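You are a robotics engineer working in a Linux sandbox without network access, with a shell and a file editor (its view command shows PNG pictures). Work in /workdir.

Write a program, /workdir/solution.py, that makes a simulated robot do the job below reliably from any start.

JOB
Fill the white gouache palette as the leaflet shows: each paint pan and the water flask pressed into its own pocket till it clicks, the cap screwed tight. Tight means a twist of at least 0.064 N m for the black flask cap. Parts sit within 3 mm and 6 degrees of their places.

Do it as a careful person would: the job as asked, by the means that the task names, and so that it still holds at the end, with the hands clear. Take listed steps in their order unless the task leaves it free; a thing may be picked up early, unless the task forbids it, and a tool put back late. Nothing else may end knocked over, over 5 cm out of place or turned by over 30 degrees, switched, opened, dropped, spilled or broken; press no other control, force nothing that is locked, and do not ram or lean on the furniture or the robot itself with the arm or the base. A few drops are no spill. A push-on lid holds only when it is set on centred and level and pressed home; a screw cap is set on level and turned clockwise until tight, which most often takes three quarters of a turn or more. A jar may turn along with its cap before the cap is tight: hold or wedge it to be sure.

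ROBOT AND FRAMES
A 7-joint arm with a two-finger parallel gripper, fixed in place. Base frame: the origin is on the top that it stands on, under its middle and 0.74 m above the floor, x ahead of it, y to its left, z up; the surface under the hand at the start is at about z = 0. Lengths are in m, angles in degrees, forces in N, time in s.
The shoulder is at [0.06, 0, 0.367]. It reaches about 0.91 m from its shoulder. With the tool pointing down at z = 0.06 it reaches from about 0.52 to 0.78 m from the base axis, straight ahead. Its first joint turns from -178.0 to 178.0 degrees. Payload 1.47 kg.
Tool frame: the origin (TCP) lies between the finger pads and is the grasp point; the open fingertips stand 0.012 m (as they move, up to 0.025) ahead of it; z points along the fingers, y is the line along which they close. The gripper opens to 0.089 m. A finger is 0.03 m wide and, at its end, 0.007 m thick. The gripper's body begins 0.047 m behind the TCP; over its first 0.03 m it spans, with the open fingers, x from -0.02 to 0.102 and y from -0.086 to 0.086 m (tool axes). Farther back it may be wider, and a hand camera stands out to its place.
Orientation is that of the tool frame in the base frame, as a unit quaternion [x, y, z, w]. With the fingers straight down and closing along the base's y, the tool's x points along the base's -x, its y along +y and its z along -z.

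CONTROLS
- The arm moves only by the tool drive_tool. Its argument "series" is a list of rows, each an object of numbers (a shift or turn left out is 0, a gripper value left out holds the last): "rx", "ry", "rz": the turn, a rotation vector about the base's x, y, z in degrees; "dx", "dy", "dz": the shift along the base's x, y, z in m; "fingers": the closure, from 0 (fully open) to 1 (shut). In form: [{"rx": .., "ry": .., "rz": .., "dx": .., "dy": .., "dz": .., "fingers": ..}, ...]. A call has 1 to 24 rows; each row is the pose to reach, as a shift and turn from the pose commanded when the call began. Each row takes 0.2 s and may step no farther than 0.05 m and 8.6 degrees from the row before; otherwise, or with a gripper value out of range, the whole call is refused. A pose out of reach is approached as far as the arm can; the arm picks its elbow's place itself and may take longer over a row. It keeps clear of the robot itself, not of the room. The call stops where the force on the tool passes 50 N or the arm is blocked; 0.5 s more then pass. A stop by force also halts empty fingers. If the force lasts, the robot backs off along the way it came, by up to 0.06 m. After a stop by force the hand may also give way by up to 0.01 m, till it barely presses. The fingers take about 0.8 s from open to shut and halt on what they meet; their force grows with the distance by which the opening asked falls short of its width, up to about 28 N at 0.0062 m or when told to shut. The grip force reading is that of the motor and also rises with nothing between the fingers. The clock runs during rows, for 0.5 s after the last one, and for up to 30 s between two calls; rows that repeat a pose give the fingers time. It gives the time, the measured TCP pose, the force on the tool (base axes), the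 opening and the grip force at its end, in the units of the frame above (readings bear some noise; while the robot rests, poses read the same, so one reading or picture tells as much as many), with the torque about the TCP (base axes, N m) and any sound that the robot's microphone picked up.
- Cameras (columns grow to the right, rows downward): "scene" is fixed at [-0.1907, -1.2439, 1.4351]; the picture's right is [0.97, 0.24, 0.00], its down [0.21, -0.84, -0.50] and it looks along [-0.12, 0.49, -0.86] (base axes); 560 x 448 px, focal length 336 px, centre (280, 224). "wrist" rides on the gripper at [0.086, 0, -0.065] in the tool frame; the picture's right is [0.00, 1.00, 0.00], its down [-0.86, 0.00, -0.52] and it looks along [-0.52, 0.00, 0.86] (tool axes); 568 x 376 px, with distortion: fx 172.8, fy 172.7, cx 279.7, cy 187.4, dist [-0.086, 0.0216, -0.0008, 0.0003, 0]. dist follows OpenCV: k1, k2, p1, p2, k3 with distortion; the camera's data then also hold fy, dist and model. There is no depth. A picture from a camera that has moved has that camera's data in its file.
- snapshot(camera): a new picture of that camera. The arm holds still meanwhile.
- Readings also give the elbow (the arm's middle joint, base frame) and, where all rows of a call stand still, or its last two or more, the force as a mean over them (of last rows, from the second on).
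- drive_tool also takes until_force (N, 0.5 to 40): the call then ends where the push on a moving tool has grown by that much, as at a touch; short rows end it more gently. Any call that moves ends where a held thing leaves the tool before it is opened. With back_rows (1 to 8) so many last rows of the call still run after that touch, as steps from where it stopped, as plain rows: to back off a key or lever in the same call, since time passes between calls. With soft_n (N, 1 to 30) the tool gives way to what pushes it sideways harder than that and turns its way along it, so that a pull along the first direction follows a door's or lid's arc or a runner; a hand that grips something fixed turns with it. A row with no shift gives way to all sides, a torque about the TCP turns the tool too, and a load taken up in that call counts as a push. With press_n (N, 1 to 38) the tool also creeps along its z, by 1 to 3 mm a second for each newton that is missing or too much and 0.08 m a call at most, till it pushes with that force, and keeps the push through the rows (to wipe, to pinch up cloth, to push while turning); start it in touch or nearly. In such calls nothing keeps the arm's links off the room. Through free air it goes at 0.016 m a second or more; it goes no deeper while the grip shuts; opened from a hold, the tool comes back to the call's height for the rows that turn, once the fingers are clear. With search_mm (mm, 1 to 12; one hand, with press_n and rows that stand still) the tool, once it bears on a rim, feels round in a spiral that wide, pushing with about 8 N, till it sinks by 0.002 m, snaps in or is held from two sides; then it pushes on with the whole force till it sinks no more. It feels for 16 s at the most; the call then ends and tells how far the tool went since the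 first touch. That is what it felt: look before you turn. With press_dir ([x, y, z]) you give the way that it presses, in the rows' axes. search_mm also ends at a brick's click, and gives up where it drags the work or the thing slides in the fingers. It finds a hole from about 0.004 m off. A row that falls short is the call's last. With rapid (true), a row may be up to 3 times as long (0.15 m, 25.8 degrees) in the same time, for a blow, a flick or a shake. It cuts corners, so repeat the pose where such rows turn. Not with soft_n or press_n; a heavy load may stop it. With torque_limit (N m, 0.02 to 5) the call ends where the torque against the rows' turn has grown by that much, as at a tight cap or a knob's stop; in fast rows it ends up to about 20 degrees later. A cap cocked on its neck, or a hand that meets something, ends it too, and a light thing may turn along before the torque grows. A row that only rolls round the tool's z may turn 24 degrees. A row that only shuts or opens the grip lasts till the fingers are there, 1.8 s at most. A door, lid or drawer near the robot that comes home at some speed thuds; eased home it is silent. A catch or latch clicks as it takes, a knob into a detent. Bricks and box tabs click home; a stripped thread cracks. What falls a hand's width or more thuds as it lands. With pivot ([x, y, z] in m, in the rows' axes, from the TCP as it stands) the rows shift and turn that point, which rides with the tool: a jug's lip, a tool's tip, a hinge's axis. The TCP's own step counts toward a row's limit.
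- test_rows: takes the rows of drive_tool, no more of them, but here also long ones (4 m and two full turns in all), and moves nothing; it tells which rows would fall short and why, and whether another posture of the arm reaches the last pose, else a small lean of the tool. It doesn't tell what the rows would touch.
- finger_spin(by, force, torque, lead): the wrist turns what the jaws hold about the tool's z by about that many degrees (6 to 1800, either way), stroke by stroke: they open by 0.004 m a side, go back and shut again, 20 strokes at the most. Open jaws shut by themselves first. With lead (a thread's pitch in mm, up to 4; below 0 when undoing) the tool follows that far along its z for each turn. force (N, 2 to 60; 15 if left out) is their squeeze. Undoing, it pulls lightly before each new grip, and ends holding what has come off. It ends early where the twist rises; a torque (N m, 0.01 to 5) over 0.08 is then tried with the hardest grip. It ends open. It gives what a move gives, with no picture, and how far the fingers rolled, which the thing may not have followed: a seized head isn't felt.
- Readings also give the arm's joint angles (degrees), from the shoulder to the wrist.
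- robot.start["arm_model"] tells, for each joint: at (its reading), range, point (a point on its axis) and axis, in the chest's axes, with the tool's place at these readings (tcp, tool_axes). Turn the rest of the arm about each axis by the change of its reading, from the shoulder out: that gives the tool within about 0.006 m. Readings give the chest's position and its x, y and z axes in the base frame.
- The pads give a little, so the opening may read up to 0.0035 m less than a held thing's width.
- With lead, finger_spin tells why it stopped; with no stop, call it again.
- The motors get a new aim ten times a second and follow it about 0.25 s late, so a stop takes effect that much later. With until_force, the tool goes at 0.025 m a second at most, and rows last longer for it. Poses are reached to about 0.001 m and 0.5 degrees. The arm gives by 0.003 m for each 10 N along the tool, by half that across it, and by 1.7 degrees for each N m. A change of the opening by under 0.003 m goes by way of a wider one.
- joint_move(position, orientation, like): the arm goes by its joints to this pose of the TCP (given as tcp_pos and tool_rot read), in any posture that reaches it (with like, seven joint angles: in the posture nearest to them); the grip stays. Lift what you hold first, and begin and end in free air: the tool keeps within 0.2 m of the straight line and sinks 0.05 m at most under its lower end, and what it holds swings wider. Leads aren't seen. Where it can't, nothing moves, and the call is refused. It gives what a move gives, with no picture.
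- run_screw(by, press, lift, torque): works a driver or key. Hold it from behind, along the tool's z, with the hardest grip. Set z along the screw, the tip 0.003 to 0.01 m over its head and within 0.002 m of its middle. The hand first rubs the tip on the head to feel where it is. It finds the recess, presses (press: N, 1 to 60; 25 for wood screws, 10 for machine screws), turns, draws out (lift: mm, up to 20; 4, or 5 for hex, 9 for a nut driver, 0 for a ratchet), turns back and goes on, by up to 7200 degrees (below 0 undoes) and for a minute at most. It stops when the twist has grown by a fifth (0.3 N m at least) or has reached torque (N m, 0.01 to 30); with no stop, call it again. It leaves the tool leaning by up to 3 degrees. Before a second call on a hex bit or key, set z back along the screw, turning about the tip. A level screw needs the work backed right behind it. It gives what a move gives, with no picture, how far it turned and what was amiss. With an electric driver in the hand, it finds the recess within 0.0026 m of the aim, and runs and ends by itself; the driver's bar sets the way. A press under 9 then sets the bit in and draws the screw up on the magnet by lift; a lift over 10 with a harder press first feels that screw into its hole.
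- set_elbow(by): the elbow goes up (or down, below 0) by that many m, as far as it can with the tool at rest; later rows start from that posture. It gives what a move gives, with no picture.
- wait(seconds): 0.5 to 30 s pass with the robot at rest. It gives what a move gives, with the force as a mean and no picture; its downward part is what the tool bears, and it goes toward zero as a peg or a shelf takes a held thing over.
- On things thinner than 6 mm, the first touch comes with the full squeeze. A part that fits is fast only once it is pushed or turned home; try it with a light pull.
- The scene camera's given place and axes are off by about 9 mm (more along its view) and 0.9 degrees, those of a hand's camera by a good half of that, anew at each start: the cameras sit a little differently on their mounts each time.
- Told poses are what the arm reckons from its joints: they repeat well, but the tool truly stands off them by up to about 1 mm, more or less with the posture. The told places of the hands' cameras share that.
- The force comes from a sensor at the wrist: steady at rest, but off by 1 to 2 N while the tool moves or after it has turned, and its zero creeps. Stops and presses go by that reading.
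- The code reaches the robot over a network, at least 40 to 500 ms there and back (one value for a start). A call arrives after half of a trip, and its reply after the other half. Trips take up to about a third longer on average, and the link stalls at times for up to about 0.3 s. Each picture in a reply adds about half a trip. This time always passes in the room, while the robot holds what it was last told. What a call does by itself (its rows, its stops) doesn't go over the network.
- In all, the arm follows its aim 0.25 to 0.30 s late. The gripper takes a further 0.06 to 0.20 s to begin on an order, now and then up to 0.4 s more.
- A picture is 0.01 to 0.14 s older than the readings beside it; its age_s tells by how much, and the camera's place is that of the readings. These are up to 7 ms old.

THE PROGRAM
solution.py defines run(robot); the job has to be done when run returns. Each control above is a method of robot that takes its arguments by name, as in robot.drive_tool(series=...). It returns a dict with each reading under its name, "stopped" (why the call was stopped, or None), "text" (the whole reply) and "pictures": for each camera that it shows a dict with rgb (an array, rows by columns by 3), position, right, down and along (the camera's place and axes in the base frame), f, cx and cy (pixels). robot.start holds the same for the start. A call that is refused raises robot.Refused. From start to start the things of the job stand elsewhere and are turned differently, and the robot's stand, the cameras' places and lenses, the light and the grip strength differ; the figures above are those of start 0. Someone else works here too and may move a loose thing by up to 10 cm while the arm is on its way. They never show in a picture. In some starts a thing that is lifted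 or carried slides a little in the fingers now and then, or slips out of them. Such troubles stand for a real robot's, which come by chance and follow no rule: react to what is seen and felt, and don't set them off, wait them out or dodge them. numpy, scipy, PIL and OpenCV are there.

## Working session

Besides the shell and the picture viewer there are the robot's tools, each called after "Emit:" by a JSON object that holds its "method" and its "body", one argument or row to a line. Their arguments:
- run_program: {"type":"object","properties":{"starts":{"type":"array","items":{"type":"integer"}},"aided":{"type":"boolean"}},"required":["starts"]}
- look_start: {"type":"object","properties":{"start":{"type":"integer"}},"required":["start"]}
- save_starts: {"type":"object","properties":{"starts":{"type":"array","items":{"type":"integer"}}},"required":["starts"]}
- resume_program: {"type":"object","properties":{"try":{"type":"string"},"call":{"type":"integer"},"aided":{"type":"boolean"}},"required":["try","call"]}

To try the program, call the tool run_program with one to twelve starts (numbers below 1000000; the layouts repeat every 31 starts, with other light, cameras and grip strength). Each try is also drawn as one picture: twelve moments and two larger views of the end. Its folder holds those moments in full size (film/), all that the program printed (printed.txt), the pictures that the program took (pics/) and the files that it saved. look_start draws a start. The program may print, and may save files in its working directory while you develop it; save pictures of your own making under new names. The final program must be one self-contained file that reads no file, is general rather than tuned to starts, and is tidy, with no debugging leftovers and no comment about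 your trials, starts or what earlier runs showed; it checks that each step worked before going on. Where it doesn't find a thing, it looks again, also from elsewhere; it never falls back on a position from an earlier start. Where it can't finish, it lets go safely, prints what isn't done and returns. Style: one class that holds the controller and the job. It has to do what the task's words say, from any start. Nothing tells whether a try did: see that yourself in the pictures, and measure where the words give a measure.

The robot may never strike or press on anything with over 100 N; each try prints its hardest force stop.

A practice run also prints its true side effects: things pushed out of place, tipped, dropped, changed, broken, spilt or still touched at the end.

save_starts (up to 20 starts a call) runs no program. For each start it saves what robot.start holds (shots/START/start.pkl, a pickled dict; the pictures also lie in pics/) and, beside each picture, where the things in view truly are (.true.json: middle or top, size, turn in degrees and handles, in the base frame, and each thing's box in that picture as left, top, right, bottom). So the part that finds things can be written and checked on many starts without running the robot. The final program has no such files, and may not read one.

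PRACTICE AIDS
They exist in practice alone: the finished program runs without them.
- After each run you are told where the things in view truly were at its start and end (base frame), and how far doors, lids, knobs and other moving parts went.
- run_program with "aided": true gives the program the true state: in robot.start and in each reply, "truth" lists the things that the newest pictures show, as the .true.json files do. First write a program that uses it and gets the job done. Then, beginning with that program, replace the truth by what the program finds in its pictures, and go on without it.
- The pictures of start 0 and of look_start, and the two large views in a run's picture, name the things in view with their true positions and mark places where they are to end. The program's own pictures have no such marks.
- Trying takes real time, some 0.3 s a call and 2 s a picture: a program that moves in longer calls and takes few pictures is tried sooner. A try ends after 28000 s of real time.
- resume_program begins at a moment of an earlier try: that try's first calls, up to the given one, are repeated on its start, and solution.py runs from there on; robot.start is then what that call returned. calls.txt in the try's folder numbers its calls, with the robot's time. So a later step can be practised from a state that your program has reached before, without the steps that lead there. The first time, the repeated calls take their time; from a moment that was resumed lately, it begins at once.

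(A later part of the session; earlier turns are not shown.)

Emit:
{"method": "run_program", "body": {
  "starts": [500,531,520,497,503,506,509,512,515,519,523,526]
}}

```text
start 500: the program ran to its end; ended at 500 s after 321 calls; force stops 0; side effects: none; picture: runs/050_start500/film.png
truly, at the start (base frame, m): yellow paint pan middle [0.424, -0.196, 0.016], turned -52.0 degrees; orange paint pan middle [0.657, -0.323, 0.016], turned 90.0 degrees; red paint pan middle [0.528, 0.008, 0.016], turned -44.0 degrees; blue paint pan middle [0.245, -0.129, 0.007], turned 20.0 degrees; green paint pan middle [0.784, -0.227, 0.016], turned 26.0 degrees; brown paint pan middle [0.496, -0.315, 0.007], turned 150.0 degrees; water flask middle [0.666, -0.103, 0.035], turned -134.0 degrees; black flask cap middle [0.624, -0.392, 0.017], turned 67.0 degrees; white gouache palette middle [0.523, -0.127, 0.02], turned -45.0 degrees; gouache work board middle [0.523, -0.127, 0.008], turned -45.0 degrees
truly, at the end (base frame, m): yellow paint pan middle [0.437, -0.072, 0.026], turned -45.0 degrees; orange paint pan middle [0.456, -0.091, 0.026], turned 135.0 degrees; red paint pan middle [0.475, -0.111, 0.026], turned -45.0 degrees; blue paint pan middle [0.494, -0.13, 0.026], turned -45.0 degrees; green paint pan middle [0.513, -0.149, 0.026], turned -45.0 degrees; brown paint pan middle [0.532, -0.168, 0.026], turned 135.0 degrees; water flask middle [0.588, -0.192, 0.045], turned 135.0 degrees; black flask cap middle [0.588, -0.192, 0.067], turned 86.0 degrees; white gouache palette middle [0.523, -0.127, 0.02], turned -45.0 degrees; gouache work board middle [0.523, -0.127, 0.008], turned -45.0 degrees; gouache set leaflet middle [0.734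, 0.042, 0.133], turned -45.0 degrees
The palette is filled and the cap is tight.

start 531: the program ran to its end; ended at 498 s after 311 calls; force stops 0; side effects: none; picture: runs/050_start531/film.png
truly, at the start (base frame, m): yellow paint pan middle [0.424, -0.196, 0.016], turned -52.0 degrees; orange paint pan middle [0.657, -0.323, 0.016], turned 90.0 degrees; red paint pan middle [0.528, 0.008, 0.016], turned -43.0 degrees; blue paint pan middle [0.245, -0.129, 0.007], turned 20.0 degrees; green paint pan middle [0.784, -0.227, 0.016], turned 26.0 degrees; brown paint pan middle [0.496, -0.315, 0.007], turned 150.0 degrees; water flask middle [0.666, -0.103, 0.035], turned -134.0 degrees; black flask cap middle [0.624, -0.392, 0.017], turned 67.0 degrees; white gouache palette middle [0.523, -0.127, 0.02], turned -45.0 degrees; gouache work board middle [0.523, -0.127, 0.008], turned -45.0 degrees
truly, at the end (base frame, m): yellow paint pan middle [0.437, -0.073, 0.026], turned -45.0 degrees; orange paint pan middle [0.456, -0.092, 0.026], turned 135.0 degrees; red paint pan middle [0.475, -0.111, 0.026], turned -45.0 degrees; blue paint pan middle [0.494, -0.13, 0.026], turned 135.0 degrees; green paint pan middle [0.513, -0.149, 0.026], turned -45.0 degrees; brown paint pan middle [0.532, -0.168, 0.026], turned 135.0 degrees; water flask middle [0.588, -0.193, 0.045], turned 135.0 degrees; black flask cap middle [0.588, -0.193, 0.067], turned 68.0 degrees; white gouache palette middle [0.523, -0.128, 0.02], turned -45.0 degrees; gouache work board middle [0.523, -0.127, 0.008], turned -45.0 degrees; gouache set leaflet middle [0.734, 0.042, 0.133], turned -45.0 degrees
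The palette is filled and the cap is tight.

start 520: the program ran to its end; ended at 556 s after 362 calls; force stops 0; side effects: none; picture: runs/050_start520/film.png
truly, at the start (base frame, m): yellow paint pan middle [0.458, 0.177, 0.016], turned -52.0 degrees; orange paint pan middle [0.83, -0.152, 0.007], turned 134.0 degrees; red paint pan middle [0.333, 0.141, 0.011], turned 110.0 degrees; blue paint pan middle [0.457, 0.121, 0.016], turned -30.0 degrees; green paint pan middle [0.613, -0.346, 0.007], turned -129.0 degrees; brown paint pan middle [0.451, -0.139, 0.016], turned 174.0 degrees; water flask middle [0.648, -0.032, 0.035], turned -9.0 degrees; black flask cap middle [0.687, -0.365, 0.017], turned 179.0 degrees; white gouache palette middle [0.559, -0.092, 0.02], turned -45.0 degrees; gouache work board middle [0.559, -0.092, 0.008], turned -45.0 degrees
truly, at the end (base frame, m): yellow paint pan middle [0.472, -0.037, 0.026], turned -45.0 degrees; orange paint pan middle [0.491, -0.056, 0.026], turned 136.0 degrees; red paint pan middle [0.51, -0.075, 0.026], turned 135.0 degrees; blue paint pan middle [0.529, -0.095, 0.026], turned -45.0 degrees; green paint pan middle [0.548, -0.114, 0.026], turned -45.0 degrees; brown paint pan middle [0.567, -0.133, 0.026], turned 135.0 degrees; water flask middle [0.623, -0.157, 0.045], turned -45.0 degrees; black flask cap middle [0.623, -0.157, 0.067], turned 152.0 degrees; white gouache palette middle [0.558, -0.092, 0.02], turned -45.0 degrees; gouache work board middle [0.558, -0.092, 0.008], turned -45.0 degrees; gouache set leaflet middle [0.722, 0.111, 0.133], turned -48.0 degrees
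Setback with the blue pan: it is no longer there.
The palette is filled and the cap is tight.

start 497: the program ran to its end; ended at 486 s after 327 calls; force stops 0; side effects: none; picture: runs/050_start497/film.png
truly, at the start (base frame, m): yellow paint pan middle [0.086, 0.314, 0.016], turned -109.0 degrees; orange paint pan middle [0.625, 0.256, 0.007], turned -53.0 degrees; red paint pan middle [0.264, 0.469, 0.007], turned 76.0 degrees; blue paint pan middle [0.16, 0.201, 0.015], turned -33.0 degrees; green paint pan middle [0.619, 0.394, 0.007], turned 115.0 degrees; brown paint pan middle [0.102, 0.407, 0.016], turned -114.0 degrees; water flask middle [0.534, 0.279, 0.035], turned 151.0 degrees; black flask cap middle [0.33, 0.465, 0.013], turned -87.0 degrees; gouache set leaflet middle [0.26, 0.592, 0.133], turned 0.0 degrees; white gouache palette middle [0.26, 0.33, 0.02], turned 0.0 degrees; gouache work board middle [0.26, 0.33, 0.008], turned 0.0 degrees; teal t-shirt middle [-0.254, 0.478, 0.036], its own corners (two of the hem, then the upper outer ends) [[-0.272, 0.469, 0.025], [-0.251, 0.463, 0.005], [-0.235, 0.538, 0.005], [-0.23, 0.373, 0.012]], the middle of its top edge [-0.192, 0.474, 0.005], 19% lying open
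truly, at the end (base frame, m): yellow paint pan middle [0.16, 0.308, 0.026], turned 180.0 degrees; orange paint pan middle [0.187, 0.308, 0.026], turned 0.0 degrees; red paint pan middle [0.214, 0.308, 0.026], turned 180.0 degrees; blue paint pan middle [0.241, 0.308, 0.026], turned 0.0 degrees; green paint pan middle [0.268, 0.308, 0.026], turned 179.0 degrees; brown paint pan middle [0.295, 0.308, 0.026], turned 180.0 degrees; water flask middle [0.352, 0.33, 0.045], turned 180.0 degrees; black flask cap middle [0.352, 0.33, 0.067], turned -87.0 degrees; white gouache palette middle [0.26, 0.33, 0.02], turned 0.0 degrees; gouache work board middle [0.26, 0.33, 0.008], turned 0.0 degrees; gouache set leaflet middle [0.26, 0.592, 0.133], turned 0.0 degrees
The palette is filled and the cap is tight.

start 503: the program ran to its end; ended at 494 s after 333 calls; force stops 0; side effects: none; picture: runs/050_start503/film.png
truly, at the start (base frame, m): yellow paint pan middle [0.284, 0.141, 0.007], turned -46.0 degrees; red paint pan middle [0.366, -0.107, 0.007], turned -130.0 degrees; blue paint pan middle [0.417, 0.211, 0.015], turned 11.0 degrees; green paint pan middle [0.622, -0.011, 0.016], turned -88.0 degrees; brown paint pan middle [0.402, 0.075, 0.016], turned -61.0 degrees; water flask middle [0.721, -0.083, 0.035], turned -120.0 degrees; black flask cap middle [0.749, -0.243, 0.017], turned -34.0 degrees; white gouache palette middle [0.559, -0.092, 0.02], turned -45.0 degrees; gouache work board middle [0.559, -0.092, 0.008], turned -45.0 degrees
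truly, at the end (base frame, m): yellow paint pan middle [0.472, -0.037, 0.026], turned -45.0 degrees; orange paint pan middle [0.491, -0.056, 0.026], turned 135.0 degrees; red paint pan middle [0.51, -0.076, 0.026], turned -45.0 degrees; blue paint pan middle [0.529, -0.095, 0.026], turned -45.0 degrees; green paint pan middle [0.548, -0.114, 0.026], turned -45.0 degrees; brown paint pan middle [0.567, -0.133, 0.026], turned -45.0 degrees; water flask middle [0.623, -0.158, 0.045], turned -45.0 degrees; black flask cap middle [0.623, -0.158, 0.067], turned 15.0 degrees; white gouache palette middle [0.558, -0.093, 0.02], turned -45.0 degrees; gouache work board middle [0.558, -0.092, 0.008], turned -45.0 degrees; gouache set leaflet middle [0.748, 0.087, 0.133], turned -46.0 degrees
The palette is filled and the cap is tight.

start 506: the program ran to its end; ended at 514 s after 345 calls; force stops 0; side effects: none; picture: runs/050_start506/film.png
truly, at the start (base frame, m): orange paint pan middle [0.448, -0.157, 0.016], turned -32.0 degrees; red paint pan middle [0.613, 0.252, 0.016], turned 147.0 degrees; blue paint pan middle [0.54, 0.179, 0.016], turned 112.0 degrees; green paint pan middle [0.444, 0.195, 0.007], turned 100.0 degrees; brown paint pan middle [0.65, 0.186, 0.016], turned 110.0 degrees; water flask middle [0.268, -0.309, 0.015], turned 116.0 degrees; black flask cap middle [0.396, -0.28, 0.008], turned 102.0 degrees; gouache set leaflet middle [0.659, -0.178, 0.133], turned -135.0 degrees; white gouache palette middle [0.474, 0.007, 0.02], turned -135.0 degrees; gouache work board middle [0.474, 0.007, 0.008], turned -135.0 degrees
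truly, at the end (base frame, m): yellow paint pan middle [0.529, 0.094, 0.026], turned -135.0 degrees; orange paint pan middle [0.51, 0.075, 0.026], turned 45.0 degrees; red paint pan middle [0.491, 0.055, 0.026], turned 45.0 degrees; blue paint pan middle [0.472, 0.036, 0.026], turned 45.0 degrees; green paint pan middle [0.452, 0.017, 0.026], turned 45.0 degrees; brown paint pan middle [0.433, -0.002, 0.026], turned 45.0 degrees; water flask middle [0.409, -0.058, 0.045], turned -135.0 degrees; black flask cap middle [0.409, -0.058, 0.067], turned 91.0 degrees; white gouache palette middle [0.474, 0.007, 0.02], turned -135.0 degrees; gouache work board middle [0.474, 0.007, 0.008], turned -135.0 degrees; gouache set leaflet middle [0.659, -0.178, 0.133], turned -135.0 degrees
Setback with the cap: the arm was stopped (stopped in row 14: the held thing left the tool; the commanded pose is now the measured one).
The palette is filled and the cap is tight.

start 509: the program ran to its end; ended at 599 s after 362 calls; force stops 0; side effects: none; picture: runs/050_start509/film.png
truly, at the start (base frame, m): yellow paint pan middle [0.341, 0.304, 0.007], turned 65.0 degrees; red paint pan middle [0.511, 0.125, 0.016], turned -104.0 degrees; green paint pan middle [0.42, -0.088, 0.016], turned -172.0 degrees; brown paint pan middle [0.315, 0.17, 0.016], turned 115.0 degrees; water flask middle [0.639, -0.155, 0.035], turned -129.0 degrees; black flask cap middle [0.708, -0.253, 0.013], turned 164.0 degrees; white gouache palette middle [0.488, -0.021, 0.02], turned -45.0 degrees; gouache work board middle [0.488, -0.021, 0.008], turned -45.0 degrees; gouache set leaflet middle [0.693, 0.148, 0.133], turned -45.0 degrees
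truly, at the end (base frame, m): yellow paint pan middle [0.402, 0.035, 0.026], turned -45.0 degrees; orange paint pan middle [0.421, 0.016, 0.026], turned 135.0 degrees; red paint pan middle [0.44, -0.004, 0.026], turned -45.0 degrees; blue paint pan middle [0.459, -0.023, 0.026], turned -46.0 degrees; green paint pan middle [0.478, -0.042, 0.026], turned 136.0 degrees; brown paint pan middle [0.497, -0.061, 0.026], turned 134.0 degrees; water flask middle [0.553, -0.086, 0.045], turned -45.0 degrees; black flask cap middle [0.553, -0.086, 0.067], turned 140.0 degrees; white gouache palette middle [0.488, -0.021, 0.02], turned -45.0 degrees; gouache work board middle [0.488, -0.021, 0.008], turned -45.0 degrees; gouache set leaflet middle [0.693, 0.148, 0.133], turned -45.0 degrees
Setback with the brown pan: the grip missed it.
The palette is filled and the cap is tight.

start 512: the program ran to its end; ended at 523 s after 315 calls; force stops 0; side effects: none; picture: runs/050_start512/film.png
truly, at the start (base frame, m): yellow paint pan middle [0.566, 0.384, 0.016], turned -21.0 degrees; orange paint pan middle [0.456, 0.058, 0.007], turned -51.0 degrees; red paint pan middle [0.174, 0.249, 0.016], turned 29.0 degrees; green paint pan middle [0.762, 0.151, 0.007], turned -176.0 degrees; water flask middle [0.375, 0.156, 0.035], turned 43.0 degrees; black flask cap middle [0.726, 0.232, 0.014], turned 60.0 degrees; white gouache palette middle [0.41, 0.28, 0.02], turned 0.0 degrees; gouache work board middle [0.41, 0.28, 0.008], turned 0.0 degrees; gouache set leaflet middle [0.499, 0.543, 0.133], turned -2.0 degrees
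truly, at the end (base frame, m): yellow paint pan middle [0.31, 0.257, 0.026], turned 0.0 degrees; orange paint pan middle [0.337, 0.257, 0.026], turned 0.0 degrees; red paint pan middle [0.364, 0.257, 0.026], turned 0.0 degrees; blue paint pan middle [0.391, 0.257, 0.026], turned 180.0 degrees; green paint pan middle [0.418, 0.257, 0.026], turned 180.0 degrees; brown paint pan middle [0.445, 0.257, 0.026], turned -1.0 degrees; water flask middle [0.502, 0.279, 0.045], turned 0.0 degrees; black flask cap middle [0.502, 0.279, 0.067], turned 114.0 degrees; white gouache palette middle [0.41, 0.279, 0.02], turned 0.0 degrees; gouache work board middle [0.41, 0.28, 0.008], turned 0.0 degrees; gouache set leaflet middle [0.499, 0.543, 0.133], turned -2.0 degrees
The palette is filled and the cap is tight.

start 515: the program ran to its end; ended at 501 s after 296 calls; force stops 0; side effects: none; picture: runs/050_start515/film.png
truly, at the start (base frame, m): yellow paint pan middle [0.551, -0.196, 0.016], turned 35.0 degrees; orange paint pan middle [0.401, -0.167, 0.016], turned -109.0 degrees; red paint pan middle [0.699, -0.181, 0.016], turned -153.0 degrees; blue paint pan middle [0.693, -0.354, 0.016], turned -126.0 degrees; green paint pan middle [0.515, -0.136, 0.007], turned -51.0 degrees; brown paint pan middle [0.584, -0.397, 0.016], turned -135.0 degrees; water flask middle [0.258, -0.384, 0.035], turned 2.0 degrees; black flask cap middle [0.211, -0.266, 0.017], turned 109.0 degrees; white gouache palette middle [0.39, -0.28, 0.02], turned 180.0 degrees; gouache work board middle [0.39, -0.28, 0.008], turned 180.0 degrees
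truly, at the end (base frame, m): yellow paint pan middle [0.49, -0.259, 0.026], turned 0.0 degrees; orange paint pan middle [0.463, -0.258, 0.026], turned 179.0 degrees; red paint pan middle [0.436, -0.258, 0.026], turned 180.0 degrees; blue paint pan middle [0.409, -0.258, 0.026], turned 179.0 degrees; green paint pan middle [0.382, -0.258, 0.026], turned 180.0 degrees; brown paint pan middle [0.355, -0.258, 0.026], turned 180.0 degrees; water flask middle [0.298, -0.28, 0.045], turned 0.0 degrees; black flask cap middle [0.298, -0.28, 0.067], turned 96.0 degrees; white gouache palette middle [0.39, -0.28, 0.02], turned 180.0 degrees; gouache work board middle [0.39, -0.28, 0.008], turned 180.0 degrees; gouache set leaflet middle [0.353, -0.544, 0.133], turned -179.0 degrees
The palette is filled and the cap is tight.

start 519: the program ran to its end; ended at 558 s after 414 calls; force stops 0; side effects: none; picture: runs/050_start519/film.png
truly, at the start (base frame, m): yellow paint pan middle [0.775, 0.185, 0.011], turned 119.0 degrees; orange paint pan middle [0.2, 0.007, 0.007], turned 84.0 degrees; red paint pan middle [0.588, 0.274, 0.016], turned 144.0 degrees; blue paint pan middle [0.57, 0.346, 0.016], turned 117.0 degrees; green paint pan middle [0.39, -0.19, 0.014], turned 77.0 degrees; brown paint pan middle [0.624, 0.307, 0.016], turned 150.0 degrees; water flask middle [0.326, 0.156, 0.015], turned -98.0 degrees; black flask cap middle [0.317, 0.064, 0.017], turned 170.0 degrees; gouache set leaflet middle [0.659, -0.107, 0.133], turned -135.0 degrees; white gouache palette middle [0.474, 0.078, 0.02], turned -135.0 degrees; gouache work board middle [0.474, 0.078, 0.008], turned -135.0 degrees
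truly, at the end (base frame, m): yellow paint pan middle [0.53, 0.164, 0.026], turned 45.0 degrees; orange paint pan middle [0.511, 0.145, 0.026], turned 45.0 degrees; red paint pan middle [0.492, 0.125, 0.026], turned 45.0 degrees; blue paint pan middle [0.473, 0.106, 0.026], turned 45.0 degrees; green paint pan middle [0.454, 0.087, 0.026], turned -135.0 degrees; brown paint pan middle [0.434, 0.068, 0.026], turned 45.0 degrees; water flask middle [0.41, 0.012, 0.045], turned -135.0 degrees; black flask cap middle [0.41, 0.012, 0.067], turned 155.0 degrees; white gouache palette middle [0.475, 0.077, 0.02], turned -135.0 degrees; gouache work board middle [0.474, 0.077, 0.008], turned -135.0 degrees; gouache set leaflet middle [0.659, -0.107, 0.133], turned -135.0 degrees
Setback with the orange pan: the arm was stopped (stopped in row 11: the held thing left the tool; the commanded pose is now the measured one).
Setback with the flask: the arm was stopped (stopped in row 11: the held thing left the tool; the commanded pose is now the measured one).
The palette is filled and the cap is tight.

start 523: the program ran to its end; ended at 510 s after 317 calls; force stops 0; side effects: none; picture: runs/050_start523/film.png
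truly, at the start (base frame, m): yellow paint pan middle [0.378, 0.093, 0.016], turned 7.0 degrees; orange paint pan middle [0.579, -0.351, 0.016], turned -57.0 degrees; red paint pan middle [0.398, 0.032, 0.016], turned 74.0 degrees; blue paint pan middle [0.324, -0.147, 0.007], turned 75.0 degrees; green paint pan middle [0.71, -0.458, 0.014], turned 8.0 degrees; brown paint pan middle [0.304, 0.018, 0.016], turned -169.0 degrees; water flask middle [0.447, -0.182, 0.035], turned -173.0 degrees; black flask cap middle [0.547, -0.286, 0.017], turned 67.0 degrees; white gouache palette middle [0.559, -0.163, 0.02], turned -45.0 degrees; gouache work board middle [0.559, -0.163, 0.008], turned -45.0 degrees
truly, at the end (base frame, m): yellow paint pan middle [0.471, -0.107, 0.026], turned -45.0 degrees; orange paint pan middle [0.49, -0.127, 0.026], turned -45.0 degrees; red paint pan middle [0.51, -0.146, 0.026], turned 135.0 degrees; blue paint pan middle [0.529, -0.165, 0.026], turned 135.0 degrees; green paint pan middle [0.548, -0.184, 0.026], turned -44.0 degrees; brown paint pan middle [0.567, -0.203, 0.026], turned 135.0 degrees; water flask middle [0.623, -0.228, 0.045], turned 135.0 degrees; black flask cap middle [0.623, -0.228, 0.067], turned 84.0 degrees; white gouache palette middle [0.558, -0.163, 0.02], turned -45.0 degrees; gouache work board middle [0.558, -0.163, 0.008], turned -45.0 degrees; gouache set leaflet middle [0.722, 0.02, 0.133], turned -47.0 degrees
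Setback with the green pan: the arm was stopped (stopped in row 12: the held thing left the tool; the commanded pose is now the measured one).
Setback with the green pan: the arm was stopped (stopped in row 7: the held thing left the tool; the commanded pose is now the measured one).
The palette is filled and the cap is tight.

start 526: the program ran to its end; ended at 475 s after 342 calls; force stops 0; side effects: none; picture: runs/050_start526/film.png
truly, at the start (base frame, m): yellow paint pan middle [0.738, -0.137, 0.007], turned -71.0 degrees; red paint pan middle [0.629, -0.182, 0.016], turned -80.0 degrees; blue paint pan middle [0.718, -0.412, 0.007], turned -160.0 degrees; green paint pan middle [0.443, -0.172, 0.016], turned -139.0 degrees; brown paint pan middle [0.514, -0.126, 0.007], turned 125.0 degrees; water flask middle [0.186, -0.396, 0.035], turned -83.0 degrees; black flask cap middle [0.43, -0.392, 0.017], turned 149.0 degrees; white gouache palette middle [0.39, -0.28, 0.02], turned -180.0 degrees; gouache work board middle [0.39, -0.28, 0.008], turned -180.0 degrees; gouache set leaflet middle [0.378, -0.542, 0.133], turned 179.0 degrees
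truly, at the end (base frame, m): yellow paint pan middle [0.489, -0.257, 0.026], turned 180.0 degrees; orange paint pan middle [0.462, -0.257, 0.026], turned 0.0 degrees; red paint pan middle [0.435, -0.257, 0.026], turned -180.0 degrees; blue paint pan middle [0.408, -0.257, 0.026], turned -180.0 degrees; green paint pan middle [0.381, -0.257, 0.026], turned 180.0 degrees; brown paint pan middle [0.354, -0.257, 0.026], turned -180.0 degrees; water flask middle [0.297, -0.279, 0.045], turned 0.0 degrees; black flask cap middle [0.297, -0.279, 0.067], turned 145.0 degrees; white gouache palette middle [0.389, -0.279, 0.02], turned 180.0 degrees; gouache work board middle [0.39, -0.28, 0.008], turned -180.0 degrees; gouache set leaflet middle [0.378, -0.542, 0.133], turned 179.0 degrees
Setback with the blue pan: the arm was stopped (stopped in row 8: the held thing left the tool; the commanded pose is now the measured one).
The palette is filled and the cap is tight.
```

View /workdir/runs/050_start519/film.png

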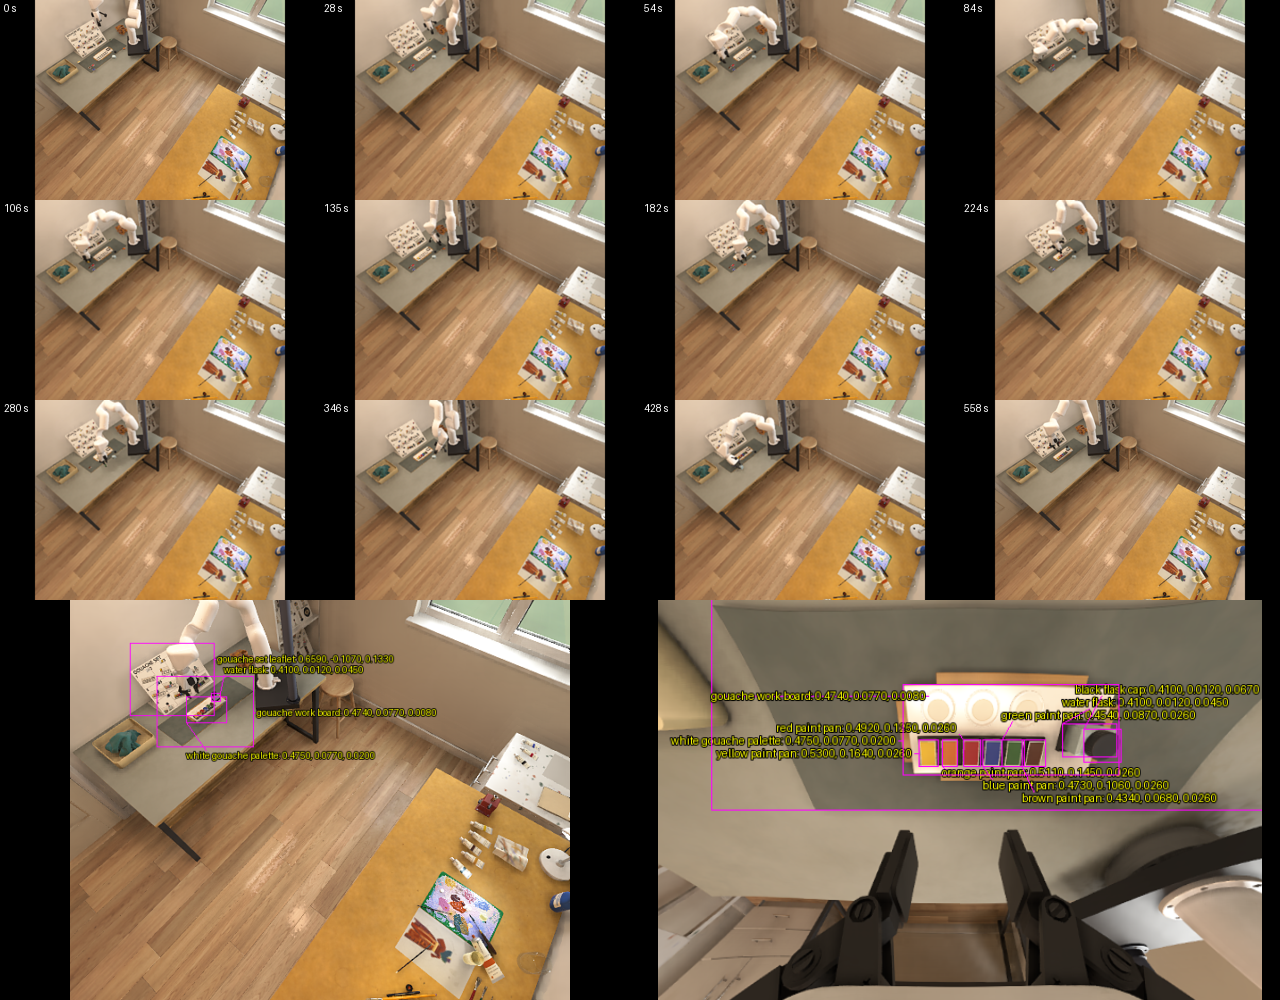

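```bash
cd /workdir; md5sum solution.py runs/050_start519/solution.py; grep -nE "open\(|pickle|truth|\.note|imwrite|sleep|^class |^import|^from" solution.py; grep -n "#" solution.py | grep -v -- "-----" | cut -c1-140
```

```text
d59f4c7fa8b05c7a6a7a8043c7ff3bdc  solution.py
d59f4c7fa8b05c7a6a7a8043c7ff3bdc  runs/050_start519/solution.py
7:import contextlib
8:import functools
9:import heapq
10:import itertools
11:from types import SimpleNamespace
13:import cv2
14:import numpy as np
15:from numpy.lib.stride_tricks import sliding_window_view
16:from scipy.ndimage import map_coordinates
17:from scipy.optimize import least_squares
18:from scipy.spatial.transform import Rotation
265:class PaletteFiller:
20:# The leaflet's steps. The pans fill the pockets in this order, from the end far from the flask.
24:# The paints after white balance: hue and its tolerance (degrees), least and greatest saturation.
29:# Sizes of the set (half sizes where so named). BULK lists each part's boxes as (height of the middle, half sizes).
46:# The surroundings, in the palette frame: the half size of the area searched, the wall, and other things' height.
49:# Fitting: a close-up's pixel size, the cost of an edge that does not show, and the worth of paint against edges.
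51:# The shares of its edges and its paint that a part must show, and the schedules of the search for its pose.
56:# Sizes of the robot.
62:POLE_BEARING = 78.0  # Farther left than this, the arm has to dodge the pole on its stand.
64:# Handling: the empty hand's least height on its way, how far it stops short of a part, how much wider it opens,
65:# and how high a part is held over its seat before it goes in.
68:# Planning: the costs of setting a part down to grip it anew, and the least room round the fingers.
70:# The cap: the twist asked for (well over 0.064 N m), its thread's pitch (mm), and how far it turns and sinks.
```

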